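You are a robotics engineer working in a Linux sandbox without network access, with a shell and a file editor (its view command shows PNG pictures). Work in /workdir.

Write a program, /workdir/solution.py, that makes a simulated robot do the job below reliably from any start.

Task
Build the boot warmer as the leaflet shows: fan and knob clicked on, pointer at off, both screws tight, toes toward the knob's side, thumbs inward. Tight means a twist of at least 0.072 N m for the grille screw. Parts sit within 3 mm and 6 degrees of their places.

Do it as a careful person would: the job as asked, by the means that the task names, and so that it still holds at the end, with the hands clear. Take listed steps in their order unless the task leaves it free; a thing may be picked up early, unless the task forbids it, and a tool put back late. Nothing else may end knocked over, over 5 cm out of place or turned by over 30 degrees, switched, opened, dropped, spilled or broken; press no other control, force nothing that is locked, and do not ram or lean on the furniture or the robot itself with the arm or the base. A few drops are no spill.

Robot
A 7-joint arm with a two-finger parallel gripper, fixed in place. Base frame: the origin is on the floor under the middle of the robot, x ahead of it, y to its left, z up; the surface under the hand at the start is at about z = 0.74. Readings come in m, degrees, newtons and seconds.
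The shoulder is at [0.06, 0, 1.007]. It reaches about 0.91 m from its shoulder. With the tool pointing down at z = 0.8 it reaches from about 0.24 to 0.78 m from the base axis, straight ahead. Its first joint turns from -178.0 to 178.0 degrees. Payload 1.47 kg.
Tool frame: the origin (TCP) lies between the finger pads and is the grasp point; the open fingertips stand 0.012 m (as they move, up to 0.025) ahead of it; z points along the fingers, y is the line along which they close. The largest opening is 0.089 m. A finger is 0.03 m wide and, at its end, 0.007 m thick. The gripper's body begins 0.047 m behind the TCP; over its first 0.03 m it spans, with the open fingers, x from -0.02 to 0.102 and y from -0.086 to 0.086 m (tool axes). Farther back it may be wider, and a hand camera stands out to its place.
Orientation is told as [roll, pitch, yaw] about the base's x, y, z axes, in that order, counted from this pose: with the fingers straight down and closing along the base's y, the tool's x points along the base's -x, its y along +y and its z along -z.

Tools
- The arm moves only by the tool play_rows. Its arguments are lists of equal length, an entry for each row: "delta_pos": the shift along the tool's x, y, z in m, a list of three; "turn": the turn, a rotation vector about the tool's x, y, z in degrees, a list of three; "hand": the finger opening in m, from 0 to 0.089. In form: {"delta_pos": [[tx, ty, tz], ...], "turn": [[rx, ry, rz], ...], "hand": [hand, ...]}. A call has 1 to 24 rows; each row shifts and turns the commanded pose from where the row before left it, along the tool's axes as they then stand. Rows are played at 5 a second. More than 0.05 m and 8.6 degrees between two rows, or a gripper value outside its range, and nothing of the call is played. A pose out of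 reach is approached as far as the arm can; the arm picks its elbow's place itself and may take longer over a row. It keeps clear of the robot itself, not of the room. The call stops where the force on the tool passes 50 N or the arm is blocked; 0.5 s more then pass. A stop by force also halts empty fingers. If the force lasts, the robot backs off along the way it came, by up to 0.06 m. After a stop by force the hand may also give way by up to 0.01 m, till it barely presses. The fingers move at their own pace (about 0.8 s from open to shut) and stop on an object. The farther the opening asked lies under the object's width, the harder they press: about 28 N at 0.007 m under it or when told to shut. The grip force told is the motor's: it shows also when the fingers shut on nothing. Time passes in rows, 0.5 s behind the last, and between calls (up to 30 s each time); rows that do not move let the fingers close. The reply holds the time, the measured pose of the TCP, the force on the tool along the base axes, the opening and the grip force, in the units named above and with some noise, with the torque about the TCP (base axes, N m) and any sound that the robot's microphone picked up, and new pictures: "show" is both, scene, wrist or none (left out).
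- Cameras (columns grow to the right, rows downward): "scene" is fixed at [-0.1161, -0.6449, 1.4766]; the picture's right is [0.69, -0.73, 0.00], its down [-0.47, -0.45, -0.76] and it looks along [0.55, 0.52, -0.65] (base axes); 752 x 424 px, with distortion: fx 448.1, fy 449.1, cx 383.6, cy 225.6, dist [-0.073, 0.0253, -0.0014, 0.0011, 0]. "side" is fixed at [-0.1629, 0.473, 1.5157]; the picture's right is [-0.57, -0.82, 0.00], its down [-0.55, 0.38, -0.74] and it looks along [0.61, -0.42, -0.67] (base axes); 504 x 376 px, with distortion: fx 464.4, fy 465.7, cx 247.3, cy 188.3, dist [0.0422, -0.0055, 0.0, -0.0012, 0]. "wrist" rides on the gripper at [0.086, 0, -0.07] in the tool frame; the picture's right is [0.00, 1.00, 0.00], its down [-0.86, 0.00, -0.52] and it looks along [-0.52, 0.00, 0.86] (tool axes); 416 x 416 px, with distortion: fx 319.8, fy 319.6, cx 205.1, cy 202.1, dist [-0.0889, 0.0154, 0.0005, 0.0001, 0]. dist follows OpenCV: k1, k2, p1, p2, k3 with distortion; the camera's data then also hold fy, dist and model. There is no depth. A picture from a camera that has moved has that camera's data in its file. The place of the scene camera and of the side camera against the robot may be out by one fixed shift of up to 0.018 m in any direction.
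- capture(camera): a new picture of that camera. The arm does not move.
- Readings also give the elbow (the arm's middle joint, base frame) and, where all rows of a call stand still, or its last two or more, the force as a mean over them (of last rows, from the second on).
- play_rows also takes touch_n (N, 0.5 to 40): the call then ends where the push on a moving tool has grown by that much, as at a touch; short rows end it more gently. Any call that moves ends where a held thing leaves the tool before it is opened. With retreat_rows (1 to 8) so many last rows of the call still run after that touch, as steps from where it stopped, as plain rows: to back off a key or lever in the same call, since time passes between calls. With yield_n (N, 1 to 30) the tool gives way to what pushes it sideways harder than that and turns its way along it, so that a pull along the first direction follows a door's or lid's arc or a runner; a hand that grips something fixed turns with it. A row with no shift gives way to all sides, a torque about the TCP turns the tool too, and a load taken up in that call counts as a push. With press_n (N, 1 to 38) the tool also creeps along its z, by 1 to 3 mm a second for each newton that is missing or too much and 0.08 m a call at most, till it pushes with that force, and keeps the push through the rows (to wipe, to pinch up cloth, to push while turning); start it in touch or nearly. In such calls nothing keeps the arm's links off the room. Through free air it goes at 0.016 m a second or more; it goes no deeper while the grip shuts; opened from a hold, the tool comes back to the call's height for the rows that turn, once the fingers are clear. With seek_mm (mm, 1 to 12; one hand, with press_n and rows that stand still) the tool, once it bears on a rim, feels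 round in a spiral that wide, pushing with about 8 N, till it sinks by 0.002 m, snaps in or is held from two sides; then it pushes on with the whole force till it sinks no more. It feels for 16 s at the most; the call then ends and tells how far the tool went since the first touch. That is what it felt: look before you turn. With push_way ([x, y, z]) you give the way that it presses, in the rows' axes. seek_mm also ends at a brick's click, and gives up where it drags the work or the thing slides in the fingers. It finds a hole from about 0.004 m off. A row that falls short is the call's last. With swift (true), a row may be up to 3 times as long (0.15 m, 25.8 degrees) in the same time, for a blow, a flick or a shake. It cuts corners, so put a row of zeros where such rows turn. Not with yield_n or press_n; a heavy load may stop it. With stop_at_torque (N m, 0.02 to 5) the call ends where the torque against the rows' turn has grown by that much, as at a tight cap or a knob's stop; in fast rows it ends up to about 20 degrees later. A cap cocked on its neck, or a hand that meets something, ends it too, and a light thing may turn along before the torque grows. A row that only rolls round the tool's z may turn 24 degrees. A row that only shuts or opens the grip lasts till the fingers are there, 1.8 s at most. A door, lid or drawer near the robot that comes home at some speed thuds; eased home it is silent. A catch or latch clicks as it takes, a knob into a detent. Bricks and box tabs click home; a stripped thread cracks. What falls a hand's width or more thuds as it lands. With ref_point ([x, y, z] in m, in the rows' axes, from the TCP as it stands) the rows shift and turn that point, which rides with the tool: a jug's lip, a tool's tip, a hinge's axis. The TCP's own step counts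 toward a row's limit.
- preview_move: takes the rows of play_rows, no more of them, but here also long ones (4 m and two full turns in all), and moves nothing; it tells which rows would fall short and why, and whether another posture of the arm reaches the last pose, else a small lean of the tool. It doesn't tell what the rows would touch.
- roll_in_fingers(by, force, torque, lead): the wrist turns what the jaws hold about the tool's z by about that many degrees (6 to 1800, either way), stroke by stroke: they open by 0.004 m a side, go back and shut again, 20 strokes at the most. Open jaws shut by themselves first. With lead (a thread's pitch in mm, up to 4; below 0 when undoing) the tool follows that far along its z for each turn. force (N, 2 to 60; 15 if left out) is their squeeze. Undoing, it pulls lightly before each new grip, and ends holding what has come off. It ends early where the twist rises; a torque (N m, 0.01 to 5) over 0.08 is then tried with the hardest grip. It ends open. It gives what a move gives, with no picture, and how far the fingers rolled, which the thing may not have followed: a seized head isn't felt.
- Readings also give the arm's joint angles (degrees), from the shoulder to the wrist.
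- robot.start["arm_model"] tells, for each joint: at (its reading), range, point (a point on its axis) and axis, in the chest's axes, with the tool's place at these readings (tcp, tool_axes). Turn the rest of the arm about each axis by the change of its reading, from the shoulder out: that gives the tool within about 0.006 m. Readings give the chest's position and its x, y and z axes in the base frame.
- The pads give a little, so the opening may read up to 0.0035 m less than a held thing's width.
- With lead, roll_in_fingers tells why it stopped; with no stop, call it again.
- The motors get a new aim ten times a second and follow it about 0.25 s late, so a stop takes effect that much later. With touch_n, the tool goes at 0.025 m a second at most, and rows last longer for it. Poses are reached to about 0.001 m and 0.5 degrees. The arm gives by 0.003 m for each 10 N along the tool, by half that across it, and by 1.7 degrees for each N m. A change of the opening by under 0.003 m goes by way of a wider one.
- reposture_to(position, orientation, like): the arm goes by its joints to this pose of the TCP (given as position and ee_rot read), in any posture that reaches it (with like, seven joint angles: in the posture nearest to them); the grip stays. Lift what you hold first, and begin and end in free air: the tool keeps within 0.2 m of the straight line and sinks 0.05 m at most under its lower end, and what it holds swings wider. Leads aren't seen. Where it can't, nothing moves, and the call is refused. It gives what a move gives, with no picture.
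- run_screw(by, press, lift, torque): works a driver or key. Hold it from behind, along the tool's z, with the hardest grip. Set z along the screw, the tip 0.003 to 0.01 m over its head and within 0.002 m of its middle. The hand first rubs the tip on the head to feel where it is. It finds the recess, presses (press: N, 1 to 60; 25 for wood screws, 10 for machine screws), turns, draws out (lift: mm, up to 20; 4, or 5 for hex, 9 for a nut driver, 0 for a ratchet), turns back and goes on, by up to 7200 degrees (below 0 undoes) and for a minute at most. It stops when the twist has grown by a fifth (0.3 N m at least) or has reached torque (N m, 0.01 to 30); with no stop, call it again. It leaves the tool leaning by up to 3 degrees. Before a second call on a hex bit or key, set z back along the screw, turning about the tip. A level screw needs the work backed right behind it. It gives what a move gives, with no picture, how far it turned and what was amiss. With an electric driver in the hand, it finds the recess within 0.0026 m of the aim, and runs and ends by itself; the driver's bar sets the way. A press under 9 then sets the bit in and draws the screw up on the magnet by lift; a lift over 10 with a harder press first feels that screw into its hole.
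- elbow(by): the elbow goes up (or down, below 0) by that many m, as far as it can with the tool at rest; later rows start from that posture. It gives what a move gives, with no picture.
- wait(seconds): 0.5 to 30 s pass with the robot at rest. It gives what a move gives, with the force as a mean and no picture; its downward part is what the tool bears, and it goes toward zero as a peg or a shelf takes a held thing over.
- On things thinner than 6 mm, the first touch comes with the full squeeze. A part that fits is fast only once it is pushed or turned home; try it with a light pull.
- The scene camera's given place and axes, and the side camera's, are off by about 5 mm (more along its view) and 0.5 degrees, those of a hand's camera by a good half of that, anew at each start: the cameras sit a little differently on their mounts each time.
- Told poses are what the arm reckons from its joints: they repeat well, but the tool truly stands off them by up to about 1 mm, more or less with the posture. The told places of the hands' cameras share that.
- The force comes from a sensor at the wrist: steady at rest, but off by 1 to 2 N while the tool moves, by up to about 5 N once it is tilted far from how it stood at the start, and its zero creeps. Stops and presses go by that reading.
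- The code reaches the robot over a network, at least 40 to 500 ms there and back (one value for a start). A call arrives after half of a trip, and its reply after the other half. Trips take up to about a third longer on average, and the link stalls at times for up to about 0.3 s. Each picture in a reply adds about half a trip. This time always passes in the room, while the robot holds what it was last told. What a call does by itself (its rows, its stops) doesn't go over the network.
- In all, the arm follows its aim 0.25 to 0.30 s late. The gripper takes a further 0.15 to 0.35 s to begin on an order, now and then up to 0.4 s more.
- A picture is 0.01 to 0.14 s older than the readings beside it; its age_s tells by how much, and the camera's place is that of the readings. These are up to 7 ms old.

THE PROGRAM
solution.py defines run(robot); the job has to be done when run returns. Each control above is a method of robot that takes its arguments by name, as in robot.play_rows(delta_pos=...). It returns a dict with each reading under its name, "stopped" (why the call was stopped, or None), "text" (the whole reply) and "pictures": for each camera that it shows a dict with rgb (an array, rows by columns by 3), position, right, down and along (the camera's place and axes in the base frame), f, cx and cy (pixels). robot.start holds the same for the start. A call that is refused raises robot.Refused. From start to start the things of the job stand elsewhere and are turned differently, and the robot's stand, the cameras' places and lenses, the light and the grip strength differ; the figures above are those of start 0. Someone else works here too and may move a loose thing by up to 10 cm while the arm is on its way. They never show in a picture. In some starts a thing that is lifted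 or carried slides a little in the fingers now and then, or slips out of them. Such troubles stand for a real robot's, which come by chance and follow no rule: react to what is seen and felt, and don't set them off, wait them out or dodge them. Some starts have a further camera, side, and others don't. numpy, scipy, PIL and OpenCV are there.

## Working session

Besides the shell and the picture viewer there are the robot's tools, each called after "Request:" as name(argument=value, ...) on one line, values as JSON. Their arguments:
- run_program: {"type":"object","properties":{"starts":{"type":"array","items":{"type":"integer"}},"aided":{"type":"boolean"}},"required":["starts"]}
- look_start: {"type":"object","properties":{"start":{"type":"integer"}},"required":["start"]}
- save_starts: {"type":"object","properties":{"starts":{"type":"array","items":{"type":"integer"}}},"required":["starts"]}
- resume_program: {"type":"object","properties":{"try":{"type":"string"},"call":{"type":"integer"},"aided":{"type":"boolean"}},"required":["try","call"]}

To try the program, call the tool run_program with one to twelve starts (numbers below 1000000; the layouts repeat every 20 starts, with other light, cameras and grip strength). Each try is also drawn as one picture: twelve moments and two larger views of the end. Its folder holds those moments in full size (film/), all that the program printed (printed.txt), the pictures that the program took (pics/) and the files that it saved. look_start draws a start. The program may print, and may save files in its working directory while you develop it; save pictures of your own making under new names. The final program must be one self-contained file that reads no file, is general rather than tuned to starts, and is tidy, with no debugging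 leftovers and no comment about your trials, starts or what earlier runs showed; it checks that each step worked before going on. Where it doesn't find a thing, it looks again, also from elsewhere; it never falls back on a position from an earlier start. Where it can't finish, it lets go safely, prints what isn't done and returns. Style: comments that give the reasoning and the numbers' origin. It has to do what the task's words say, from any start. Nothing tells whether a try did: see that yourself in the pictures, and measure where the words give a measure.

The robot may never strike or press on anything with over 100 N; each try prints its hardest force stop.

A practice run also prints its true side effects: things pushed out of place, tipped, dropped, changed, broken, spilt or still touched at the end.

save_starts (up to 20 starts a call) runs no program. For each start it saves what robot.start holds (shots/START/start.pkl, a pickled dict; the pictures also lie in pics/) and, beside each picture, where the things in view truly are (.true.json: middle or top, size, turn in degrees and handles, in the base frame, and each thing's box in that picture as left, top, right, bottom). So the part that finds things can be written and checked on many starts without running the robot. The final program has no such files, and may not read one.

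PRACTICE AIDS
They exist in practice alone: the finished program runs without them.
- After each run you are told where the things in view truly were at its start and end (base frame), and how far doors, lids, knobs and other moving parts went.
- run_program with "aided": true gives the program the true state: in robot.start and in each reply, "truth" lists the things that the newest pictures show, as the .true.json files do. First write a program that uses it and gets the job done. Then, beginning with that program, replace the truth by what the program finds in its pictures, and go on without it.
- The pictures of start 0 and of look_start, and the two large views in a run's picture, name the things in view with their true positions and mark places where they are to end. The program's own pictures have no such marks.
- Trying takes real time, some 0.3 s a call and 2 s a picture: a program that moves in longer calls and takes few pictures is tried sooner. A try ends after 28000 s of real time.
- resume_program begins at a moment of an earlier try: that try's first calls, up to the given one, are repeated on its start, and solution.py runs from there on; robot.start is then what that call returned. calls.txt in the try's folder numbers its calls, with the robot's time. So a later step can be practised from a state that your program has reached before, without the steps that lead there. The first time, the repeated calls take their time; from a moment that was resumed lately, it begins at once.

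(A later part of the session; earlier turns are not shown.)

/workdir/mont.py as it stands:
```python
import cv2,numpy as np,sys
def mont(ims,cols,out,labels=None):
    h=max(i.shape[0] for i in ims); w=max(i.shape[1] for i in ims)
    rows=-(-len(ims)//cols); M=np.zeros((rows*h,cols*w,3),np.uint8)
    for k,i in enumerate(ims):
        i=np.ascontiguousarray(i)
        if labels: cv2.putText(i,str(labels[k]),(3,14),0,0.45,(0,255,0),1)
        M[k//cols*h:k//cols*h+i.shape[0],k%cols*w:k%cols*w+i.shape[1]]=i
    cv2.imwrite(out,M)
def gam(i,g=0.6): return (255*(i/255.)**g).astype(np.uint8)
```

View /workdir/runs/044_start50/film.png

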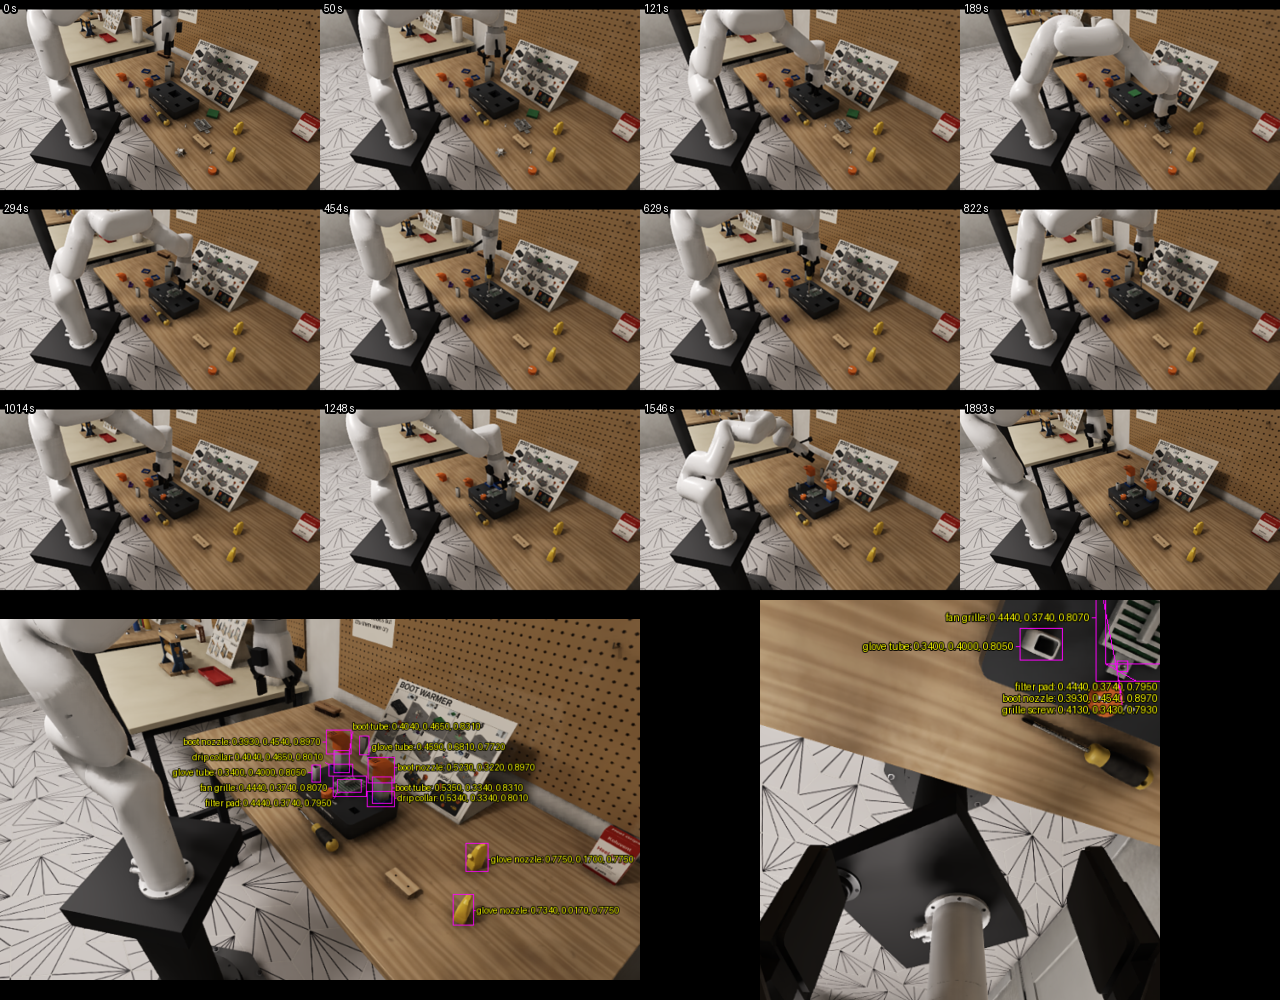

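```bash
cd /workdir && cat src/g_plan.py && ls runs/044_start50 && tail -20 runs/044_start50/calls.txt | cut -c1-200
```

```text
# ---------------------------------------------------------------- room, grasps and paths

FAR = 0.03  # more room than this makes no difference
SQUEEZE = 9 * MM  # asked this far under a thing's width, the fingers press their hardest


class Space:
    """The bench top and some things as obstacles."""

    def __init__(self, things):
        solids = [(solid, thing.frame) for thing in things for solid in thing.kind.body.solids]
        self.planes = [solid.planes @ inverse(frame) for solid, frame in solids]
        corners = [carry(frame, solid.corners) for solid, frame in solids]
        self.low, self.high = np.array([c.min(0) for c in corners]), np.array([c.max(0) for c in corners])

    def room(self, points, extra=0.0):
        """The least room that points have, when each needs some extra."""
        least, columns = min(FAR, points[:, 2].min() - extra - TABLE), np.ascontiguousarray(points.T)
        margin = max(least, 0) + extra
        for index in np.flatnonzero(np.all((self.low - margin < columns.max(1)) & (self.high + margin > columns.min(1)), 1)):
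            near = np.all((columns > self.low[index, :, None] - margin) & (columns < self.high[index, :, None] + margin), 0)
            if near.any():
                planes = self.planes[index]
                least = min(least, (planes[:, :3] @ columns[:, near] + planes[:, 3:]).max(0).min() - extra)
        return least

    def hand_room(self, tool, opening):
        return min(self.room(carry(tool, points), extra) for points, extra in hand_points(round(opening / MM)))


class Grasp:
    """A way to hold a thing: hold is the thing's pose in the tool frame. Where the fingertips have to come nearer
    to the bench than can be told by sight, the last of the way down, feel, is gone by touch."""

    def __init__(self, width, hold, cost, feel=0.0):
        self.width, self.hold, self.cost, self.feel = width, hold, cost, feel
        self.gap = 6 * MM  # between each pad and the thing as the hand comes down

    def tool(self, frame):
        return frame @ inverse(self.hold)

    @property
    def opening(self):
        return min(self.width + 2 * self.gap, WIDE_OPEN)


def grasps(kind, frame, floor, firm):
    """Families of grasps on a thing where it rests, the best first. A family shares the tool's direction.

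    floor is the least height over the thing's foot that the fingers may come to, or None.
    """
    families, heights = [], carry(frame, kind.shape.corners)[:, 2]
    feel = 2 * MM * (np.ptp(heights) < 10 * MM)
    step = 0.5 if feel else 1.5
    sideways, deep = (MM * grid.ravel() for grid in np.meshgrid(np.arange(-12, 12.1, step), np.arange(-34, 35) * step))
    for grip, side in itertools.product(kind.grips, (1, -1)):
        closing = side * frame[:3, :3] @ grip.axis
        if abs(closing[2]) > 0.55 or (firm and not grip.firm):
            continue
        steepest = unit(-UP + closing * closing[2])
        centre, tip = grip.face.mean(0), tip_depth(grip.width)
        for tilt in (0, 15, -15, 25, -25, 35, -35, 45, -45, 55, -55) + (63, -63) * (not firm):
            axes = frame[:3, :3].T @ np.stack([np.cross(closing, steepest), closing, steepest], 1) @ rotation([0, tilt, 0])
            face, skin = (grip.face - centre) @ axes, (kind.shape.skin - centre) @ axes
            # Each choice sets the middle of the fingertips' ends sideways and deep from the middle of the face.
            ends = np.stack([sideways, 0 * deep, deep], 1)
            corners = np.array([[x, y * (grip.width / 2 + 0.013), 0] for x in (-PAD_HALF_WIDTH, PAD_HALF_WIDTH) for y in (-1, 1)])
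            lowest = centre + (ends[:, None] + corners) @ axes.T
            clearance = carry(frame, lowest)[..., 2].min(1) - heights.min() + feel
            usable = (clearance > 2.4 * MM) & (lowest[..., 2].min(1) > (-1 if floor is None else floor))
            ends, clearance = ends[usable], clearance[usable]
            across, short = face[:, 0] - ends[:, :1], ends[:, 2:] - face[:, 2]
            touched = (np.abs(across) < PAD_HALF_WIDTH - MM) & (short > 0) & (short < PAD_LENGTH - 4 * MM)
            full = min(1, 2 * PAD_HALF_WIDTH / grip.size[0]) * min(1, 0.036 / grip.size[1])
            cover = np.minimum(touched.mean(1) / full, 1)
            enough = cover > (0.25 if firm else 0.15)
            ends, clearance, touched, cover = (values[enough] for values in (ends, clearance, touched, cover))
            patch = touched @ face / touched.sum(1, keepdims=True)
            margin = np.minimum(PAD_HALF_WIDTH - np.abs(patch[:, 0] - ends[:, 0]), ends[:, 2] - patch[:, 2])
            patch = centre + patch @ axes.T
            # Best is much of the pads on the faces, over the thing's axis, low down, and with the tool upright.
            cost = (grip.cost + abs(tilt) / 12 + ramp(abs(tilt), 50, 63) + 4 * (1 - cover)
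                    + np.linalg.norm((patch - centre)[:, :2], axis=1) / 0.005 + np.abs(ends[:, 0]) / 0.02 + patch[:, 2] / 0.05
                    + 0.15 * np.maximum(ends[:, 2] - face[:, 2].max(), 0) / MM
                    + ramp(clearance, 5 * MM, 2 * MM) + 6 * ramp(margin, 3 * MM, 0.5 * MM) * (not firm))
            # The thing must miss the palm. Between the fingers it has less room behind the pads, where the links
            # lean inward to 13 mm from the middle.
            proud, inward = np.abs(skin[:, 1]) > grip.width / 2 + 1.2 * MM, np.abs(skin[:, 1]) > 12 * MM
            deepest = np.where(proud, -2 * MM, np.where(inward, PAD_LENGTH + 8 * MM, tip - PALM - 4 * MM))
            family, kept = [], np.full((1, 3), np.inf)
            for index in [index for index in np.argsort(cost) if firm or margin[index] > 1.5 * MM]:
                end = ends[index]
                between = np.abs(skin[:, 0] - end[0]) < np.where(proud, PAD_HALF_WIDTH + 2 * MM, 0.025)
                if np.abs(kept - end).sum(1).min() > (2 + len(family) / 4) * MM \
                        and not np.any(between & (end[2] - skin[:, 2] > deepest)):
                    kept = np.vstack([kept, end])
                    family.append(Grasp(grip.width, inverse(pose(centre + axes @ (end - tip * UP), axes)), cost[index], feel))
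                    if len(family) == 16:
                        break
            families += [family] if family else []
    return sorted(families, key=lambda family: family[0].cost)


def backed(tool, by):
    return tool @ pose(-by * UP)


def raised(tool, by):
    return shifted(tool, by * UP)


def tilt_of(tool):
    return angle_between(tool[:3, 2], -UP)


# A way to take a thing to a goal. It is let go short of the goal by so much; skew is how far the hand is turned
# from square to the thing, which the closing fingers then turn to themselves.
Transfer = collections.namedtuple("Transfer", "cost thing grasp goal short skew", defaults=(None, None, None, 0.0, 0.0))
NO_WAY = Transfer(np.inf)
LOOK = 0.085  # the last look at a thing is from this far behind the grasp


class Planner:
    """Chooses grasps and paths that keep the hand, the arm and what it holds clear of the things on the bench."""

    def __init__(self, chain, bench):
        self.chain, self.bench = chain, bench
        self.tried = []  # the tool's poses in the grasps that this step has tried so far

    def reach_cost(self, tools, space):
        """How awkward the arm is in a run of poses; infinite if it cannot take them in one posture, or has no room."""
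        solved = []
        for tool in tools:
            joints = self.chain.solve(tool, solved[-1] if solved else None)
            if joints is None or space.room(self.chain.links(joints), 0.06) < 0.005:
                return np.inf
            solved.append(joints)
        return max(map(strain, solved)) if np.ptp(solved, axis=0).max() < 70 else np.inf

    @staticmethod
    def pick_room(grasp, frame, space, spare=0.0):
        """The hand's room on its way in and up. Sets the grasp's gap to share the room between both sides of the fingers."""
        tool, best = raised(grasp.tool(frame), grasp.feel), (-np.inf, 0)
        for gap in np.array([6, 4.5, 3]) * MM + spare:
            least = space.hand_room(tool, min(grasp.width + 2 * gap, WIDE_OPEN))
            if least > best[0] + 0.5 * MM:
                best = (least, gap)
            if least > 2.3 * MM or least < -2 * MM:
                break
        least, grasp.gap = best
        for way in [backed(tool, by) for by in (0.015, 0.035, 0.06, LOOK)] + [raised(tool, by) for by in (0.02, 0.05)]:
            if least > 0:
                least = min(least, space.hand_room(way, grasp.opening))
        return least

    @staticmethod
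    def lowest(grasp, goal, slack, space):
        """How far above a goal a held thing must be let go for the hand to have room, and that room."""
        tool, opening, short = grasp.tool(goal), grasp.width + 6 * MM, 0.0
        while (least := space.hand_room(raised(tool, short), opening)) < 1.2 * MM and short + 1.2 * MM - least < slack:
            short += max(1.5 * MM - least, MM)
        for by in (0.02, 0.045, 0.08):
            if least > 0:
                least = min(least, space.hand_room(raised(tool, short + by), opening))
        return short, least

    def transfer(self, thing, goals, slack=0.0, floor=None, firm=True, ignore=(), skew=0.0, best=NO_WAY):
        """The best way to take a thing to one of the goals, if it beats the best so far."""
        space, frame = Space(self.bench.all(but=(thing, *ignore))), turned(thing, skew)
        for family in grasps(thing.kind, frame, floor, firm):
            # No way is free of all faults, so what could be better by less than a sixth is not worked out.
            if family[0].cost >= 0.85 * best.cost:
                break
            tool = family[0].tool(frame)
            ends = [(goal, family[0].tool(goal)) for goal in goals]
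            ends = [(goal, end, tilt_of(end) / 15 + 1.5 * ramp(tilt_of(end), 50, 65) + abs(skew) / 5) for goal, end in ends
                    if tilt_of(end) < (56 if firm else 66) and carry(end, HULL)[:, 2].min() + slack > TABLE - 0.015]
            ends = [entry for entry in ends if family[0].cost + entry[2] < 0.85 * best.cost]
            pick_cost = self.reach_cost([tool, backed(tool, LOOK), raised(tool, 0.05)], space) if ends else np.inf
            gaps = [gap_between(tool, old) for old in self.tried]
            pick_cost += 1.5 * sum(length < 0.025 and angle < 20 for length, angle in gaps)
            for goal, end, cost in ends if pick_cost < np.inf else ():
                if family[0].cost + cost + pick_cost >= 0.85 * best.cost or space.hand_room(raised(end, slack), 0) < -0.025:
                    continue
                cost += pick_cost + self.reach_cost([end, raised(end, 0.1)], space)
                for grasp in family:
                    if grasp.cost + cost >= 0.85 * best.cost:
                        break
                    short, place_room = self.lowest(grasp, goal, slack + grasp.feel, space)
                    if place_room > MM and (least := self.pick_room(grasp, frame, space, 0.4 * MM * abs(skew))) > 1.5 * MM \
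                            and (not skew or Space([thing]).hand_room(raised(grasp.tool(frame), grasp.feel), grasp.opening) > MM):
                        total = (grasp.cost + cost + short / 0.02 + ramp(place_room, 2.4 * MM, MM)
                                 + 2 * ramp(least, 2.4 * MM, 1.5 * MM) + ramp(grasp.gap, 6 * MM, 3 * MM))
                        if total < best.cost:
                            best = Transfer(total, thing, grasp, goal, short, skew)
        return best

    def to_seat(self, thing, seat, ignore=(), best=NO_WAY):
        return self.transfer(thing, seat.goals(self.bench.base.frame), seat.slack, seat.floor, ignore=ignore, best=best)

    def free_spots(self, thing, keep_free):
        """Places in easy reach where the bench was seen bare and there is most room, the best first."""
        cells = CHART[::2, ::2][cv2.erode(np.uint8(self.bench.bare), np.ones((9, 9), np.uint8))[::2, ::2] > 0]
        points = np.c_[cells, np.full(len(cells), TABLE + 5 * MM)]
        reach = np.linalg.norm(cells - SHOULDER[:2], axis=1)
        points, reach = points[(reach > 0.3) & (reach < 0.7)], reach[(reach > 0.3) & (reach < 0.7)]
        clear = np.min([other.kind.body.distance(carry(inverse(other.frame), points))
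                        for other in self.bench.all(but=[thing]) + keep_free] + [-self.bench.top.distance(points)], 0)
        merit = np.minimum(clear, 0.09) - 0.15 * np.abs(reach - 0.48) - 0.02 * np.linalg.norm(points - thing.middle, axis=1)
        spots = []
        for index in np.argsort(-merit):
            if clear[index] > thing.kind.shape.radius / 2 + 0.025 \
                    and all(np.linalg.norm(points[index] - spot) > 0.07 for spot in spots):
                spots.append(points[index])
                if len(spots) == 3:
                    break
        return spots

    @staticmethod
    def put_down(thing, attitudes, spot):
        """A thing's poses when it touches the bench at a spot in one of some attitudes, turned any way."""
        shape, frames = thing.kind.shape, []
        for attitude, yaw in itertools.product(attitudes, range(0, 360, 30)):
            axes = rotation([0, 0, azimuth(spot) + yaw]) @ attitude
            frames.append(pose([*(spot - axes @ shape.middle)[:2], TABLE - (shape.corners @ axes[2]).min()], axes))
        return frames

    def to_upright(self, thing, spots, ignore=()):
        """A way to stand a fallen thing at one of some spots, or so nearly that it settles on its foot.

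        The hand can turn it by about 110 degrees, so a thing that is upside down may have to be laid on its side first.
        """
        kind = thing.kind
        ends = [np.eye(3)] + [rotation([180, 0, 0])] * kind.reversible
        level_axes = [grip.axis for grip in kind.grips if abs(thing.frame[2, :3] @ grip.axis) < 0.55]
        for lean in [*range(0, kind.settles + 1, 15)] + [75, 90] * bool(thing.lean > 115) if level_axes else ():
            leans = np.unique(np.round([side * lean * axis for axis in level_axes for side in (1, -1)], 6) + 0.0, axis=0)
            attitudes = [rotation(vector) @ end for vector in leans for end in ends]
            for spot, skew in itertools.product(spots, (0, 12, -12)):
                goals = self.put_down(thing, attitudes, spot)
                way = self.transfer(thing, goals, 6 * MM * (lean > 60), firm=False, ignore=ignore, skew=skew)
                if way.grasp:
                    return way
        return NO_WAY

    def to_bench(self, thing, spots, onward=None, ignore=()):
        """A way to one of some spots, where the thing rests as it does now. onward(stand-in) tells what it would cost
        to go on from there."""
        for spot, skew in itertools.product(spots, (0, 12, -12, 24, -24)):
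            left = self.put_down(thing, [thing.frame[:3, :3]], spot)
            while left and (way := self.transfer(thing, left, firm=False, ignore=ignore, skew=skew)).grasp:
                if onward is None or onward(Thing(thing.kind, way.goal)) < np.inf:
                    return way
                left = [goal for goal in left if goal is not way.goal]
        return NO_WAY

    def to_drag(self, thing):
        """Two poses of the shut fingers on a thing's top, between which they draw it to where it has more room; or None."""
        others, body = self.bench.all(but=[thing]), carry(thing.frame, thing.kind.shape.skin)
        space, top = Space(others), body[body[:, 2] > body[:, 2].max() - 1.5 * MM].mean(0) + tip_depth(0) * UP

        def room_after(step):
            rooms = [other.kind.body.distance(carry(inverse(other.frame), body + share * step + 3 * MM * UP)).min()
                     + 0.02 * (1 - share) for other in others for share in (0.3, 1)]
            reach = np.linalg.norm((top + step - SHOULDER)[:2])
            return min(*rooms, -self.bench.top.distance(top + step) - 0.02) - 0.1 * abs(reach - 0.48)

        for step in sorted((0.04 * spin(way)[:3, 0] for way in range(0, 360, 30)), key=room_after)[:-4:-1]:
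            for turn in (0, 180, 90, -90):
                tools = [pose(top + share * step, tool_axes(heading(step) + turn)) for share in (0.15, 1.15)]
                if min(space.hand_room(tool, 0) for tool in tools) > MM and self.reach_cost(tools, space) < np.inf:
                    return tools
        return None

    def has_room(self, space, tool, joints, opening, load, margin):
        """Whether hand, arm and load (points in the tool frame, or None) keep a margin from everything."""
        return (space.hand_room(tool, opening) > margin and (load is None or space.room(carry(tool, load)) > margin)
                and (joints is None or space.room(self.chain.links(joints), 0.06) > 0))

    def line_is_free(self, space, start, end, opening, load):
        """Whether a straight move away from a tight place has room; the farther on, the more it needs."""
        length, angle = gap_between(start, end)
        return all(self.has_room(space, blend(start, end, share), None, opening, load, min(share * length - 0.02, MM))
                   for share in np.linspace(0, 1, 2 + int(length / 0.015 + angle / 6))[1:])

    def aloft(self, tool, opening, load, joints=None, extra=0.0):
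        """Poses above a pose, with their joint angles, that can be reached from it in a straight line; the nearest first.

        In them the hand and its load are above the tallest loose part, wherever that may have been put meanwhile.
        """
        space, own = Space(self.bench.all()), self.chain.solve(tool) if joints is None else joints
        points = np.vstack([points for points, _ in hand_points(round(opening / MM))] + ([] if load is None else [load]))
        needed = max(TABLE + 0.13 + extra - carry(tool, points)[:, 2].min(), 0)
        inward = unit((SHOULDER - tool[:3, 3]) * [1, 1, 0])
        for rise in needed + np.array([0, 0.05, 0.1, 0.17]):
            # Backing along the fingers keeps the place in the camera's view.
            ways = [backed(tool, -rise / tool[2, 2])] if load is None and tilt_of(tool) < 47 else []
            for above in ways + [shifted(tool, rise * UP + pull * inward) for pull in (0, 0.03, 0.07, 0.12, 0.2)]:
                solved = self.chain.solve(above, own)
                if solved is not None and (own is None or np.abs(solved - own).max() < 80) \
                        and self.has_room(space, above, solved, opening, load, 0.016) \
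                        and self.line_is_free(space, tool, above, opening, load):
                    yield above, solved
                    break

    def routes(self, joints, goal, opening, load, extra):
        """Lists of (pose, joints) that lead by the joints to above a goal: straight over, or by poses near the robot."""
        space, start = Space(self.bench.all()), self.chain.forward(joints)[0]

        def is_free(stops):
            angles = [joints] + [stop[1] for stop in stops]
            between = [one + share * (other - one) for one, other in zip(angles, angles[1:])
                       for share in np.linspace(0, 1, 3 + int(np.abs(other - one).max() / 4))[1:-1]]
            return all(self.has_room(space, self.chain.forward(at)[0], at, opening, load, 0.012) for at in between)

        def near_robot(facing):
            via = pose(SHOULDER + spin(facing)[:3, 0] * 0.42 + 0.1 * UP, tool_axes(facing))
            return via, self.chain.solve(via)

        first, last, ends = azimuth(start[:3, 3]), azimuth(goal[:3, 3]), []
        for end in self.aloft(goal, opening, load, extra=extra):
            ends.append(end)
            if is_free([end]):
                yield [end]
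        for vias in ([near_robot((first + last) / 2)], [near_robot(first), near_robot(last)]):
            yield from (vias + [end] for end in ends if is_free(vias + [end]))
calls.txt
film
film.png
pics
printed.txt
solution.py
948 1822.4 s play_rows
949 1822.7 s capture
950 1828.0 s reposture_to
951 1829.6 s play_rows
952 1829.9 s capture
953 1843.0 s play_rows
954 1857.7 s play_rows
955 1860.8 s reposture_to
956 1862.1 s play_rows
957 1862.4 s capture
958 1863.7 s play_rows
959 1866.9 s reposture_to
960 1868.1 s play_rows
961 1868.5 s capture
962 1873.7 s reposture_to
963 1875.3 s play_rows
964 1875.6 s capture
965 1888.2 s play_rows
966 1891.3 s reposture_to
967 1892.7 s play_rows
```

```bash
cd /workdir && cat lib.py | cut -c1-220 | head -70; cat devtail.py | cut -c1-200 | head -60; ls *.py | tr '\n' ' '; ls runs/044_start50/pics | wc -l
```

```text
import sys,glob,pickle,json,time
for _f in sorted(glob.glob('/workdir/src/*.py')): exec(compile(open(_f).read(),_f,'exec'))
from mont import mont,gam
def cam_in_tool(st):
    m=st['arm_model']; A=np.array(st['chest axes']).T
    T=pose(A@m['tcp']+st['chest position'],Rotation.from_matrix(A@np.array(m['tool_axes']).T).as_matrix())
    return inverse(T)@Picture(st['pictures']['wrist']).told
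CIT=cam_in_tool(pickle.load(open('/workdir/shots/0/start.pkl','rb')))
def load(f,mount=np.eye(4)):
    o=pickle.load(open(f,'rb')); p=Picture(o['pictures']['wrist'],o.get('arm',{}).get('opening',0.089))
    p.frame=p.told@mount; p.truth=o.get('truth',[]); return p
def overlay(p,shape,frame,size=280,g=0.75,others=(),half=None):
    c=p.project(carry(frame,shape.middle)); u=p.project(carry(frame,shape.corners)); h=half or max(18,np.abs(u-c).max()*1.15); k=size/2/h
    im=cv2.warpAffine(gam(p.rgb,g)[...,::-1].copy(),np.array([[k,0,size/2-k*c[0]],[0,k,size/2-k*c[1]]]),(size,size),flags=cv2.INTER_CUBIC)
    e=Edges(p,shape,frame,2,others)
    for q,w,o in zip(p.project(carry(frame,e.points)),e.weights,e.offsets):
        cv2.circle(im,tuple(((q-c)*k*8+size*4).astype(int)),8,(0,255,0) if abs(o)<.7 and w>.3 else (0,0,255),-1,cv2.LINE_AA,3)
    return im
def draw(p,shapes,g=0.8):
    im=gam(p.rgb,g)[...,::-1].copy()
    for sh,F in shapes:
        if not p.shows(carry(F,sh.corners)).any(): continue
        e=Edges(p,sh,F,2,[s for s in shapes if s[1] is not F])
        for q,w,o in zip(p.project(carry(F,e.points)),e.weights,e.offsets): cv2.circle(im,tuple((q*8).astype(int)),4,(0,255,0) if abs(o)<1 and w>.3 else (0,0,255),-1,cv2.LINE_AA,3)
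    return im
def xyy(F): return (np.round(F[:3,3]*1000,1).tolist(),round(float(heading(F[:,0])),1))
KINDS={k.name:k for k in LOOSE_KINDS}
def pic(run,n):
    o=pickle.load(open(f'/workdir/runs/{run}/p{n:03d}.pkl','rb')); p=Picture(o['data'],o['opening']); p.frame=p.told@o['mount']; p.truth=o['truth']; p.state=o['state']; p.clock=o['clock']; p.n=n; return p
def shapes_of(p,held=True):
    s=p.state
    if not s: return []
    L=[(BASE.shape,s['base'])]+[(KINDS[n].shape,F) for n,F,_ in s['things']]
    if s['held'] and held: L.append((KINDS[s['held']].shape,p.tool@s['hold']))
    return L
def sheet(run,ns,out='v/a.png',cols=4,dr=True,size=416):
    ims=[]
    for n in ns:
        p=pic(run,n); im=draw(p,shapes_of(p)) if dr else gam(p.rgb,0.8)[...,::-1].copy(); ims.append(cv2.resize(im,(size,size),interpolation=cv2.INTER_AREA))
    mont(ims,cols,out,list(ns))
def job_at(run,call):
    S=pickle.load(open(f'/workdir/runs/{run}/at{call:04d}.p','rb')); st=S['state']
    class R: start=S['start']; Refused=KeyError
    j=Job(R); j.arm.mount=st['mount']; b=Bench.__new__(Bench); b.base=Thing(BASE,st['base']); b.leaflet=Thing(LEAFLET,st['leaflet']); b.things=[]; b.bare=S['bare']; b.top=Solid(S['top'])
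    for n,F,f in st['things']: t=Thing(KINDS[n],F); t.fitted=f; b.things.append(t)
    j.bench=b; j.planner=Planner(j.arm.chain,b); j.homes={KINDS[k]:v for k,v in S['homes'].items()}; return j


# ======== development only
import pickle as _pk, time as _tm, os as _os, builtins as _bi, traceback as _tb
_P=[None]; _L=open('log.txt','w'); _J=[None]; _N=[0,0]; _depth=[0]
def _log(*a): _bi.print(*a,file=_L,flush=True)
def _exc():
    import sys; e=sys.exc_info()[1]
    if e is not None and not isinstance(e,Setback): _log(_tb.format_exc()); _bi.print('EXCEPTION',_tb.format_exc()[-400:])
def _clk(): return _J[0].arm.reply['clock'] if _J[0] and hasattr(_J[0],'arm') else 0
def print(*a):
    _log(f'[{_clk():.0f} #{_N[0]}] >>>',*a); _exc()
    if not str(a[0]).startswith(('fitted','tightened')): _bi.print(f'{_clk():.0f}',*a)
def _f(F): return f'({F[0,3]*1e3:.1f},{F[1,3]*1e3:.1f},{F[2,3]*1e3:.1f};{heading(F[:,0]):.1f})'
def _d(A,B):
    D=inverse(A)@B; return f'd{np.round(D[:3,3]*1e3,1).tolist()} r{np.round(rotation_vector(D[:3,:3]),1).tolist()}'
class _R:
    def __init__(s,r): s.r=r; s.start=r.start; s.Refused=r.Refused
    def __getattr__(s,n):
        def f(**k):
            try: o=getattr(s.r,n)(**k)
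            except s.Refused as e: _log('   REFUSED',n,str(e)[:200]); raise
            _N[0]+=1
            ex=[l for l in o['text'].split('\n') if l.split(':')[0] not in ('clock','position','ee_rot','force','torque','opening','gripper_force','joint angles','elbow','chest position','chest axes',
            if n!='capture':
                _log(f"      #{_N[0]} {n[:4]}{len(k.get('hand',[])) or ''} {('T%g'%k['touch_n']) if 'touch_n' in k else ''} t{o['clock']:.0f} p{o['position']} {o['ee_rot']} F{o['force']} Tz{o['torque'
            s.last=o; return o
        return f
def _state(j):
    b=j.bench
    return None if b is None else dict(base=b.base.frame,leaflet=b.leaflet.frame,things=[(t.kind.name,t.frame,t.fitted) for t in b.things],held=j.held and j.held.kind.name,hold=j.hold,mount=j.arm.moun
_look=Arm.look
def _lk(self):
    p=_look(self); _N[1]+=1; o=self.robot.last; p.n=_N[1]; p.truth=o.get('truth',[]); _P[0]=p
    _pk.dump(dict(data=o['pictures']['wrist'],tool=p.tool,opening=p.opening,mount=self.mount,truth=p.truth,state=_state(_J[0]),clock=o.get('clock')),open(f'p{_N[1]:03d}.pkl','wb'))
    _log(f'      picture {_N[1]}'); j=_J[0]
    if j.held:
        t=_true(p,j.held.kind,p.tool@j.hold)
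        if t: _log(f'   p{p.n} true-held',np.round(p.tool[:3,:3].T@(np.array(t['centre'])-carry(p.tool@j.hold,j.held.kind.shape.middle))*1e3,1).tolist(),'yaw',round(wrap(t['yaw']-heading((p.tool@j.hol
    return p
def _true(p,kind,F):
    c=[t for t in p.truth if t['name']=={'grille':'fan grille','screw':'grille screw','knob':'timer knob'}.get(kind.name,kind.name) or (kind is KNOB and 'knob' in t['name'])]
    t=min(c,key=lambda t:np.linalg.norm(np.array(t['centre'])-carry(F,kind.shape.middle)),default=None)
    return t if t and np.linalg.norm(np.array(t['centre'])-carry(F,kind.shape.middle))<0.06 else None
def _mount(s,c,r,t,*a): _log('   mount',np.round(s.arm.mount[:3,3]*1e3,2),rotation_vector(s.arm.mount[:3,:3]).round(2),'missing',[k.name for k in s.bench.missing()])
Arm.look=_lk
def _wrap(cls,name,before=None,after=None):
    fn=getattr(cls,name)
    def g(self,*a,**k):
        c=before(self,*a,**k) if before else None; t=_tm.process_time()
        r=fn(self,*a,**k)
        if after: after(self,c,r,_tm.process_time()-t,*a)
        return r
    setattr(cls,name,g)
def _way(w): return 'NO WAY' if not w.grasp else f'{w.thing.kind.name} {_f(w.thing.frame)} cost {w.cost:.1f} w {w.grasp.width*1e3:.0f} gap {w.grasp.gap*1e3:.1f} tilt {tilt_of(w.grasp.tool(w.thing.fram
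_wrap(Handling,'take',lambda s,w:_log(f'[{_clk():.0f}] take',_way(w)))
for _n in ('look_around','look_everywhere','shift','set_down','recover','clear_way','stand_up','drag'): _wrap(Handling,_n,lambda s,*a,_n=_n,**k:_log(f'[{_clk():.0f}] {_n}'))
_wrap(Handling,'check_hold',lambda s,p:s.hold,lambda s,c,r,t,*a:_log(f'   hold',_d(inverse(c),inverse(s.hold)) if c is not s.hold and not np.allclose(c,s.hold) else 'same',f'cpu {t:.1f}'))
_wrap(Job,'check_base',lambda s,*a:s.bench.base.frame,lambda s,c,r,t,*a:_log(f'   base {r:.2f}',_d(c,s.bench.base.frame),_f(s.bench.base.frame)))
_wrap(Job,'press_home',None,lambda s,c,r,t,seat,home,short:_log(f'   press {r} left {(s.arm.tool[2,3]-home[2,3])*1e3:.1f} short {short*1e3:.0f}'))
bcal.py build.py camlib.py cstat.py devlib.py devtail.py drvlib.py drvpics.py drvstat.py e1.py e2.py e3.py e4.py e5.py e6.py ed.py lib.py m1.py m2.py m3.py m4.py mfit.py mont.py ov.py res.py solution.py t1.py t10.py t11.py t12.py t13.py t14.py t15.py t2.py t20.py t21.py t3.py t4.py t5.py t6.py t7.py t8.py t9.py unused.py x_d2.py x_drop.py x_drv.py x_log.py x_map.py x_res.py x_screw.py 314
```

```bash
cd /workdir && ls runs/044_start50/pics | head -30 | tr '\n' ' '; ls runs/044_start50/pics | tail -30 | tr '\n' ' '; cat runs/044_start50/pics/$(ls runs/044_start50/pics | grep json | head -1); cat t21.py | cut -c1-220; ls runs | grep -E 'start(10|30|50)$'; ls shots | tr '\n' ' '
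```

```text
000_scene.json 000_scene.png 000_side.json 000_side.png 000_wrist.json 000_wrist.png 006_wrist.json 006_wrist.png 009_wrist.json 009_wrist.png 013_wrist.json 013_wrist.png 016_wrist.json 016_wrist.png 020_wrist.json 020_wrist.png 023_wrist.json 023_wrist.png 027_wrist.json 027_wrist.png 030_wrist.json 030_wrist.png 034_wrist.json 034_wrist.png 037_wrist.json 037_wrist.png 041_wrist.json 041_wrist.png 045_wrist.json 045_wrist.png 940_wrist.json 940_wrist.png 943_wrist.json 943_wrist.png 948_wrist.json 948_wrist.png 952_wrist.json 952_wrist.png 955_wrist.json 955_wrist.png 961_wrist.json 961_wrist.png 965_wrist.json 965_wrist.png 968_wrist.json 968_wrist.png 973_wrist.json 973_wrist.png 977_wrist.json 977_wrist.png 980_wrist.json 980_wrist.png 986_wrist.json 986_wrist.png 990_wrist.json 990_wrist.png 993_wrist.json 993_wrist.png 998_wrist.json 998_wrist.png {"position": [0.5318, -0.4861, 1.401], "right": [0.9854, 0.1705, 0.0], "down": [0.1054, -0.6089, -0.7862], "along": [-0.1341, 0.7747, -0.6179], "f": 422.9, "cx": 383.6, "cy": 225.6, "fy": 423.9, "dist": [-0.073, 0.0253, -0.0014, 0.0011, 0], "model": "radial", "age_s": 0.105}from lib import *
import re
for run in sorted(glob.glob('runs/04[23]*')):
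    L=open(run+'/log.txt').read().split('\n')
    for i,l in enumerate(L):
        if 'GAUGE' not in l: continue
        k=max(j for j in range(i) if 'driver lean' in L[j]); calls=[x for x in L[:k] if x.startswith('      #')]
        b=[x for x in L[:k] if x.startswith('   base')][-1]; m=re.search(r'\(([-\d.]+),([-\d.]+),([-\d.]+);([-\d.]+)\)',b); B=spin(float(m[4]),np.array([float(m[q]) for q in (1,2,3)])*MM)
        out=[]
        for c in calls[-3:-1]:
            m=re.search(r' p(\[.*?\]) (\[.*?\]) F(\[.*?\])',c); T=pose(eval(m[1]),Rotation.from_euler('xyz',eval(m[2]),degrees=True).as_matrix()@DOWN)
            t=carry(inverse(B)@T,(0.027+GRIP_BEHIND+SHAFT)*UP)*1e3; out.append(f'{-t[0]:.1f} y{t[1]-51:.1f} F{(T[:3,:3].T@eval(m[3]))[0]:.1f}')
        f=[]
        for x in L[i:]:
            if 'FEEL' in x: f.append(x)
            if 'STROKE' in x: break
        print(run[5:],l.strip(),out,len(f),f[-1][8:42],x[-18:])
023_start10
036_start30
037_start30
044_start50
0 1 10 11 12 13 14 15 16 17 18 19 2 3 4 5 6 7 8 9 
```

```bash
cd /workdir && sed -n '/^class Thing/,$p' src/e_find.py | head -150; cat src/d_parts.py
```

```text
class Thing:
    def __init__(self, kind, frame, score=1.0):
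        self.kind, self.frame, self.score = kind, frame, score
        self.fitted = False  # whether it has been built in

    @property
    def middle(self):
        return carry(self.frame, self.kind.shape.middle)

    @property
    def lean(self):
        """By how many degrees it is off standing on its foot."""
        angle = angle_between(self.frame[:3, 2], UP)
        return min(angle, 180 - angle) if self.kind.reversible else angle

    @property
    def fallen(self):
        return self.lean > 3


def stamp(picture, kind, frame):
    """A thing drawn small: the corner of its patch in the picture, where it shows its colour, and a ring round it."""
    pixels = [picture.project(carry(frame, solid.corners)) for solid in kind.shape.solids]
    corner = np.floor(np.vstack(pixels).min(0)).astype(int) - 5
    size = np.ceil(np.vstack(pixels).max(0)).astype(int) + 6 - corner
    patch = np.zeros(size[::-1], np.uint8)
    eye = carry(inverse(frame), picture.eye)
    outlines = [(outline, 2 if index in kind.tinted else 1) for index, outline in enumerate(pixels)]
    outlines += [(picture.project(carry(frame, mark.ends[:, 0])), 1) for mark in kind.shape.marks
                 if (eye[2] - mark.ends[0, 0, 2]) * mark.facing > 0]
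    for outline, value in outlines:
        cv2.fillConvexPoly(patch, cv2.convexHull(((outline - corner) * 8).round().astype(np.int32)), value, shift=3)
    return corner, patch == 2, (cv2.dilate(patch, np.ones((9, 9), np.uint8)) > 0) & (patch == 0)


def window(image, corner, shape, outside):
    """A patch of an image, which may reach over its border."""
    shift = np.float32([[1, 0, -corner[0]], [0, 1, -corner[1]]])
    return cv2.warpAffine(image, shift, tuple(map(int, shape[::-1])), flags=cv2.INTER_NEAREST, borderValue=outside)


def colour_match(kind, frame, pictures, open_masks):
    """How much of a thing's outline its colour fills, less how much of the ring round it, where the masks are open."""
    sums = np.zeros(4)
    for picture, mask in zip(pictures, open_masks):
        corner, inside, ring = stamp(picture, kind, frame)
        value = window(picture.likeness(kind.colour), corner, inside.shape, 0)
        counted = window(mask, corner, inside.shape, 0) > 0
        sums += [value[inside & counted].sum(), (inside & counted).sum(), value[ring & counted].sum(), (ring & counted).sum()]
        sums[1] += 0.15 * (inside & ~counted).sum()  # what is hidden is poor evidence
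    return sums[0] / max(sums[1], 1) - sums[2] / max(sums[3], 1)


def guesses(picture, mask, kind, rests, level):
    """Rough poses of a kind in one picture: its drawing, at every turn, is slid over each patch of its colour."""
    value = np.where(mask > 0, picture.likeness(kind.colour), 0.3).astype(np.float32)
    patches = cv2.morphologyEx(np.uint8(value > 0.5), cv2.MORPH_CLOSE, np.ones((3, 3), np.uint8))
    _, _, stats, centres = cv2.connectedComponentsWithStats(patches)
    found = []
    for (_, _, width, height, area), centre in zip(stats[1:], centres[1:]):
        for rest in rests if area >= 5 else ():
            tinted = np.vstack([kind.shape.solids[index].corners for index in kind.tinted[:1 if kind is DRIVER else None]])
            anchor = (tinted.min(0) + tinted.max(0)) / 2
            z = level + carry(rest, anchor)[2]
            spot = picture.on_level(centre, z)[0]
            if np.linalg.norm(spot - picture.eye) > 0.7:
                continue
            upright = rest[2, 2] > 0.99
            period = 360 / kind.turns if upright and kind.turns else 1 if upright else 360
            peaks = []
            for yaw in np.arange(0, period, 12):
                turned = spin(yaw) @ rest
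                frame = shifted(turned, spot - carry(turned, anchor))
                corner, inside, ring = stamp(picture, kind, frame)
                if not 0.2 * inside.sum() < area < 5 * inside.sum() + 60:
                    if yaw == 0 and not 0.1 * inside.sum() < area < 10 * inside.sum() + 60:
                        break
                    continue
                play = np.array([width, height]) // 2 + 3
                scores = cv2.matchTemplate(window(value, corner - play, np.add(inside.shape, 2 * play[::-1]), 0.3),
                                           np.float32(inside / inside.sum() - ring / ring.sum()), cv2.TM_CCORR)
                _, score, _, at = cv2.minMaxLoc(scores)
                peaks.append((score, yaw, shifted(frame, picture.on_level(centre + at - play, z)[0] - spot)))
            kept = []
            for score, yaw, frame in sorted(peaks, key=lambda peak: -peak[0]):
                if score > 0.2 and len(kept) < 2 and all(abs(wrap(yaw - other, period)) > 0.24 * period for other in kept):
                    kept.append(yaw)
                    found.append((score, frame))
    return found


class Bench:
    """What is known to stand on the bench."""

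    def __init__(self, base, leaflet, pictures):
        self.base, self.leaflet, self.things = Thing(BASE, base), Thing(LEAFLET, leaflet), []
        # The bench top is the hull of the wood that adjoins the base.
        mean, best = chart(pictures, TABLE, "wood")
        self.bare = best > 0.6
        _, labels = cv2.connectedComponents(cv2.morphologyEx(np.uint8(self.bare), cv2.MORPH_OPEN, np.ones((3, 3), np.uint8)))
        near = np.bincount(labels[np.linalg.norm(CHART - base[:2, 3], axis=2) < 0.3])
        cells = CHART[np.isin(labels, 1 + np.flatnonzero(near[1:] > 100)) & (mean > 0.55)]
        self.top = Solid([[x, y, z] for x, y in cells[ConvexHull(cells).vertices] for z in (TABLE - 1, TABLE + 1)])

    def all(self, but=()):
        return [thing for thing in [self.base, self.leaflet] + self.things if thing not in but]

    def shapes(self, but=()):
        return [(thing.kind.shape, thing.frame) for thing in self.all(but)]

    def of(self, kind):
        return [thing for thing in self.things if thing.kind is kind]

    def unexplained(self, picture, but=(), more=()):
        """1 where a picture shows the bench top and no known thing."""
        if "bench" not in picture.cache:
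            grid = np.dstack(np.meshgrid(*[np.arange(1.5, size, 4) for size in picture.size]))
            over = self.top.distance(picture.on_level(grid, TABLE + 0.005)).reshape(grid.shape[:2]) < -0.005
            picture.cache["bench"] = cv2.resize(np.uint8(over), None, fx=4, fy=4)[:picture.size[1], :picture.size[0]]
        known = np.zeros_like(picture.clear)
        for shape, frame in self.shapes(but) + list(more):
            for solid in shape.solids:
                picture.paint(known, carry(frame, solid.wires))
        return picture.clear & picture.cache["bench"] & (1 - cv2.dilate(known, np.ones((5, 5), np.uint8)))

    def judge(self, kind, frame, pictures, masks, but=(), reaches=(5, 3, 2), freedom=LEVEL):
        """A rough pose refined in the pictures that show it, as a thing with a score up to 1."""
        if freedom is LEVEL and kind.turns == 0 and abs(frame[2, 2]) > 0.99:
            freedom = LEVEL[:2]
        pictures, masks = showing(kind, frame, pictures, masks)
        if not pictures:
            return Thing(kind, frame, 0.0)
        frame, share = fit(kind.shape, frame, pictures, freedom, reaches, self.shapes(but))
        # Grey sides can take on the wood's tint, so a long outline that fits very well makes up for the colour.
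        colour = max(colour_match(kind, frame, pictures, masks), 0 if kind is SCREW else share - 0.33, 0)
        return Thing(kind, frame, np.sqrt(share * colour) * (1 if self.bears(kind, frame, but) else 0.6))

    def bears(self, kind, frame, but=()):
        """Whether the bench or a known thing lies within 5 mm under a thing."""
        points = carry(frame, kind.shape.skin) - 5 * MM * UP
        return points[:, 2].min() < TABLE or any(other.kind.body.distance(carry(inverse(other.frame), points)).min() < 0
                                                 for other in self.all(but) if apart(other.frame, frame) < 0.25)

    def in_view(self, thing, picture):
        """The share of a thing that a picture can show, and a mask of the pixels that tell about it."""
        points = carry(thing.frame, thing.kind.shape.skin[::3])
        seen, harmless = picture.shows(points), [thing]
        for other in self.all(but=[thing]):
            near = picture.overlap(thing.kind.shape, thing.frame, other.kind.shape, other.frame)
            hidden = picture.screened(points, [(other.kind.shape, other.frame)] if near else [], -MM)
# ---------------------------------------------------------------- the kit
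# All sizes are in mm, measured from close pictures of the parts. A part's origin is the middle of its foot.

TABLE = 0.74
DECK = 55 * MM  # the base's top over the bench


class Grip:
    """Two opposite faces for the pads: the line of closing (degrees from the part's x), the width between
    the faces, their span sideways and upward, and how far their middle lies along the line of closing.
    Faces that are not firm are rounded; they serve to move a part on the bench, but not to fit it."""

    def __init__(self, way, width, span, height, middle=0.0, cost=0.0, firm=True):
        self.axis = rotation([0, 0, way])[:, 0]
        self.width, self.cost, self.firm = width * MM, cost, firm
        sideways = np.cross(UP, self.axis)
        self.face = MM * np.array([middle * self.axis + s * sideways + z * UP
                                   for s in np.linspace(*span, 9) for z in np.linspace(*height, 13)])
        self.size = MM * np.array([span[1] - span[0], height[1] - height[0]])


def round_grips(width, height, **more):
    return [Grip(way, width, (-1, 1), height, **more) for way in range(0, 180, 30)]


class Kind:
    """A sort of thing. turns is how often it looks the same in one turn (0: round), and tinted lists the solids that
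    show its colour. stands are the poses in which it is laid out on the bench. Let go while it leans by no more than
    settles, it falls back on its foot: that is some 10 degrees short of having its middle over the foot's edge."""

    def __init__(self, name, count, colour, shape, turns, grips=(), tinted=None, stands=(np.eye(4),), body=None,
                 reversible=False, settles=0):
        self.name, self.count, self.colour, self.shape, self.turns = name, count, colour, shape, turns
        self.grips, self.stands, self.body, self.reversible = grips, list(stands), body or shape, reversible
        self.tinted, self.settles = range(len(shape.solids)) if tinted is None else tinted, settles

    def falls(self):
        """The other poses in which it may lie, some 25 degrees apart: first on those faces of its hull that hold its
        middle lowest, then in any way, since it may lean on something."""
        planes = self.shape.hull.planes
        downs = planes[np.argsort(-(planes[:, :3] @ self.shape.middle + planes[:, 3])), :3]
        taken, found = [-stand[2, :3] for stand in self.stands], []
        for down in np.vstack([downs, Rotation.random(300, random_state=0).apply(UP)]):
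            same = np.array([rotation([0, 0, turn]) @ down for turn in np.arange(0, 360, 360 / (self.turns or 36))])
            same = np.vstack([same, same * [1, -1, -1]]) if self.reversible else same
            if (same @ np.transpose(taken)).max() < np.cos(np.radians(21)):
                taken.append(down)
                axes = Rotation.align_vectors([-UP], [down])[0].as_matrix()
                found.append(pose(UP * -(self.shape.corners @ axes[2]).min(), axes))
        return found


def tube_kind(name, width, depth, height):
    shape = Shape([loft(*[oblong(width - inset, depth - inset, z, 3.5)
                          for inset, z in [(2, 0), (0, 3.5), (0, height - 3.5), (2, height)]])],
                  [Mark(oblong(width - 6.8, depth - 6.8, z), 1, facing) for z, facing in [(height, 1), (0, -1)]])
    return Kind(name, 2, "grey", shape, 2, reversible=True,
                grips=[Grip(90, depth, (4 - width / 2, width / 2 - 4), (4, height - 4)),
                       Grip(0, width, (4 - depth / 2, depth / 2 - 4), (4, height - 4))])


def driver_section(diameter, behind):
    return circle(diameter, -behind, steps=16)


FAN = Kind("fan wheel", 1, "grey", Shape(
    [loft(circle(16, 0), circle(16, 23), circle(14, 24))]
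    + [Solid(carry(spin(turn), np.vstack([oblong(17.6, 1.5, 0.5, x=15.8, y=3), oblong(17.6, 1.5, 10.2, x=15.8, y=-3)])))
       for turn in range(0, 360, 60)], [Mark(circle(4.6, 0), 1, -1)]), 6,
    round_grips(16, (12, 23)) + [Grip(way, 45, (-12, 12), (1, 10), cost=3, firm=False) for way in (30, 90, 150)], settles=60)
FILTER = Kind("filter pad", 1, "green", Shape(
    [loft(*[oblong(side, side, z) for side, z in [(54.4, 0), (58, 1.8), (58, 14.2), (54.4, 16)]])]), 4,
    [Grip(way, 58, (-27, 27), (2, 14)) for way in (0, 90)], reversible=True, settles=60)
GRILLE = Kind("grille", 1, "grey", Shape(
    [block(66, 66, 0, 12), block(22, 108, 0, 4), block(8, 36, 12, 25)],
    [Mark(oblong(58, 4.4, 12, y=8.9 * slot)) for slot in range(-3, 4)] + [Mark(circle(6.2, 4, y=y)) for y in (-44, 44)]),
    2, [Grip(0, 8, (-17, 17), (13, 24)), Grip(90, 36, (-3, 3), (13, 24), cost=1.5),
        Grip(0, 66, (-31, 31), (1, 11), cost=1.5),
        *[Grip(90, 66, span, (1, 11), cost=3, firm=False) for span in [(-32, -13), (13, 32)]]], settles=60)
# A screw stands on its tip, on the bench or 7 mm higher in a hole of the wooden block.
SCREW = Kind("screw", 2, "grey", Shape([loft(circle(8.7, 16), circle(8.7, 18.3), circle(6, 20)), cylinder(4.8, 0, 16)]),
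             0, round_grips(8.7, (14.5, 18.5)) + round_grips(4.8, (1, 12), cost=3, firm=False))
IN_BLOCK = 7 * MM
# The knob's pointer is the white bar toward its -x.
KNOB = Kind("knob", 1, "orange", Shape([loft(circle(32, 0), circle(32, 18.3), circle(30, 20))],
                                       [Mark(oblong(14, 4, 20, x=-8.8), -1), Mark(circle(7, 0), 1, -1)]), 1,
            round_grips(32, (2, 18)), settles=45)
POD = Kind("scent pod", 2, "purple", Shape([block(40, 30, 0, 12), block(6, 16, 12, 36)]), 2,
           [Grip(0, 6, (-7, 7), (22, 35)), Grip(90, 16, (-2, 2), (22, 35), cost=0.5),
            Grip(90, 30, (-18, 18), (1, 11), cost=1), Grip(0, 40, (-13, 13), (1, 11), cost=1)], settles=30)
BOOT_TUBE = tube_kind("boot tube", 40, 30, 110)
GLOVE_TUBE = tube_kind("glove tube", 25, 19, 65)
COLLAR = Kind("drip collar", 2, "blue", Shape([block(58, 50, 0, 12, 4)],
                                              [Mark(oblong(51.6, 43.6, 12)), Mark(oblong(41.5, 31.5, 0), facing=-1)]), 2,
              [Grip(90, 50, (-25, 25), (1, 11)), Grip(0, 58, (-21, 21), (1, 11))], settles=60)
# The boot nozzle's toe is toward its -y, the glove nozzle's thumb toward its +x.
BOOT = Kind("boot nozzle", 2, "orange", Shape(
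    [block(46, 36, 0, 24, 1.5), loft(oblong(46, 36, 24, 1.5), oblong(47.2, 52.3, 42, 13.6, y=-5.8),
                                     oblong(32.8, 61, 55.8, 16.3, y=-21.7), oblong(27.3, 32.3, 60, 10.5, y=-32))],
    [Mark(oblong(2, 18, 60, x=x, y=-31.7), 1) for x in (-6, 0, 6)] + [Mark(oblong(41, 31, 0), 1, -1)]), 1,
    [Grip(0, 47, (-16, 14), (10, 44)), Grip(90, 72.6, (-5, 5), (40, 57), middle=-15.9, cost=4, firm=False)])
GLOVE = Kind("glove nozzle", 2, "yellow", Shape(
    [block(30.5, 26, 0, 19.2, 1.5),
     loft(oblong(30.5, 26, 19.2, 1.5), oblong(38, 17.8, 44.3, 4.7), oblong(28.9, 10.3, 64.5, 2), oblong(17.3, 8.2, 70, 3.5)),
     loft(*[carry(pose(np.array(end) * MM, rotation([0, 40.5, 0])), circle(11, 0, steps=12))
            for end in [(14.5, 0, 29), (29.3, 0, 46.3)]])], [Mark(oblong(26, 20, 0), 1, -1)]), 1,
    [Grip(90, 26, (-13, 13), (2, 19)), Grip(0, 52.5, (-3, 3), (39, 47), middle=7.2, cost=4, firm=False)])
# The driver's origin is where the shaft leaves the handle, and its z runs to the tip. Neck and cap are yellow.
# It lies on handle and tip, which sets its axis 13.3 mm high and 3.2 degrees downhill.
SHAFT = 101 * MM
DRIVER = Kind("screwdriver", 1, "yellow", Shape(
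    [loft(*[driver_section(*section) for section in sections]) for sections in [
        [(19.4, 0), (26.4, 5), (24, 22)], [(33, 83), (32, 92), (26.7, 97.5), (13.6, 100.5)],
        [(24, 22), (31.8, 44), (33, 83)], [(1, -101), (5.5, -96), (5.5, 0)]]]), 0,
    tinted=(0, 1), stands=[pose(UP * 13.3 * MM, rotation([0, 93.2, 0]))])
BLOCK = Kind("wooden block", 1, "pale", Shape([block(80, 36, 0, 16, 4)], [Mark(circle(4.6, 16, x), 1) for x in (-20, 20)]), 2)

# Large things are looked for first, so that a piece of one is not taken for a small one.
LOOSE_KINDS = [BOOT, GLOVE, DRIVER, FILTER, COLLAR, POD, KNOB, BOOT_TUBE, GRILLE, FAN, GLOVE_TUBE, BLOCK, SCREW]

# The base's origin is the middle of its top; its knob is toward -y. The fingers can enter the fan's pocket.
BOOT_SOCKETS, GLOVE_SOCKETS = [(-92, 51), (92, 51)], [(-92, -40), (92, -40)]
POCKET, SCREW_HOLES, KNOB_SHAFT = (0, 15), [(0, -29), (0, 59)], (0, -66)
BASE = Kind("base", 1, "dark", Shape(
    [block(270, 180, -55, 0, 14)],
    [Mark(oblong(40.8, 30.8, 0, 0, *at), 1) for at in BOOT_SOCKETS]
    + [Mark(oblong(25.8, 19.8, 0, 0, *at), 1) for at in GLOVE_SOCKETS]
    + [Mark(oblong(58.8, 58.8, 0, 0, *POCKET), 1)]), 1,
    body=Shape([block(106, 180, -55, 0, x=x) for x in (-82, 82)] + [block(58, 76, -55, 0, y=-52), block(58, 46, -55, 0, y=67),
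                                                                    block(58, 58, -55, -33, y=15)]))
# The knob's shaft, the print beside it, the fan's shaft and the leaflet's white border can pass for a screw.
FITTINGS = Shape([block(96, 20, 0, 13, y=-66), block(12, 12, -35, -20, y=15)])
LEAFLET_FOOT = Shape([block(440, 16, 0, 8)])
# The leaflet is an A3 card that leans back by 30 degrees; its origin is the middle of its lower edge.
LEAN = np.tan(np.radians(30))
LEAFLET = Kind("leaflet", 1, "grey", Shape([loft(oblong(420, 3, 0, y=1.5), oblong(420, 3, 257, y=1.5 + 257 * LEAN))]), 1,
               body=Shape([loft(oblong(424, 220, 0, y=108), oblong(424, 70, 262, y=33 + 262 * LEAN))]))
```

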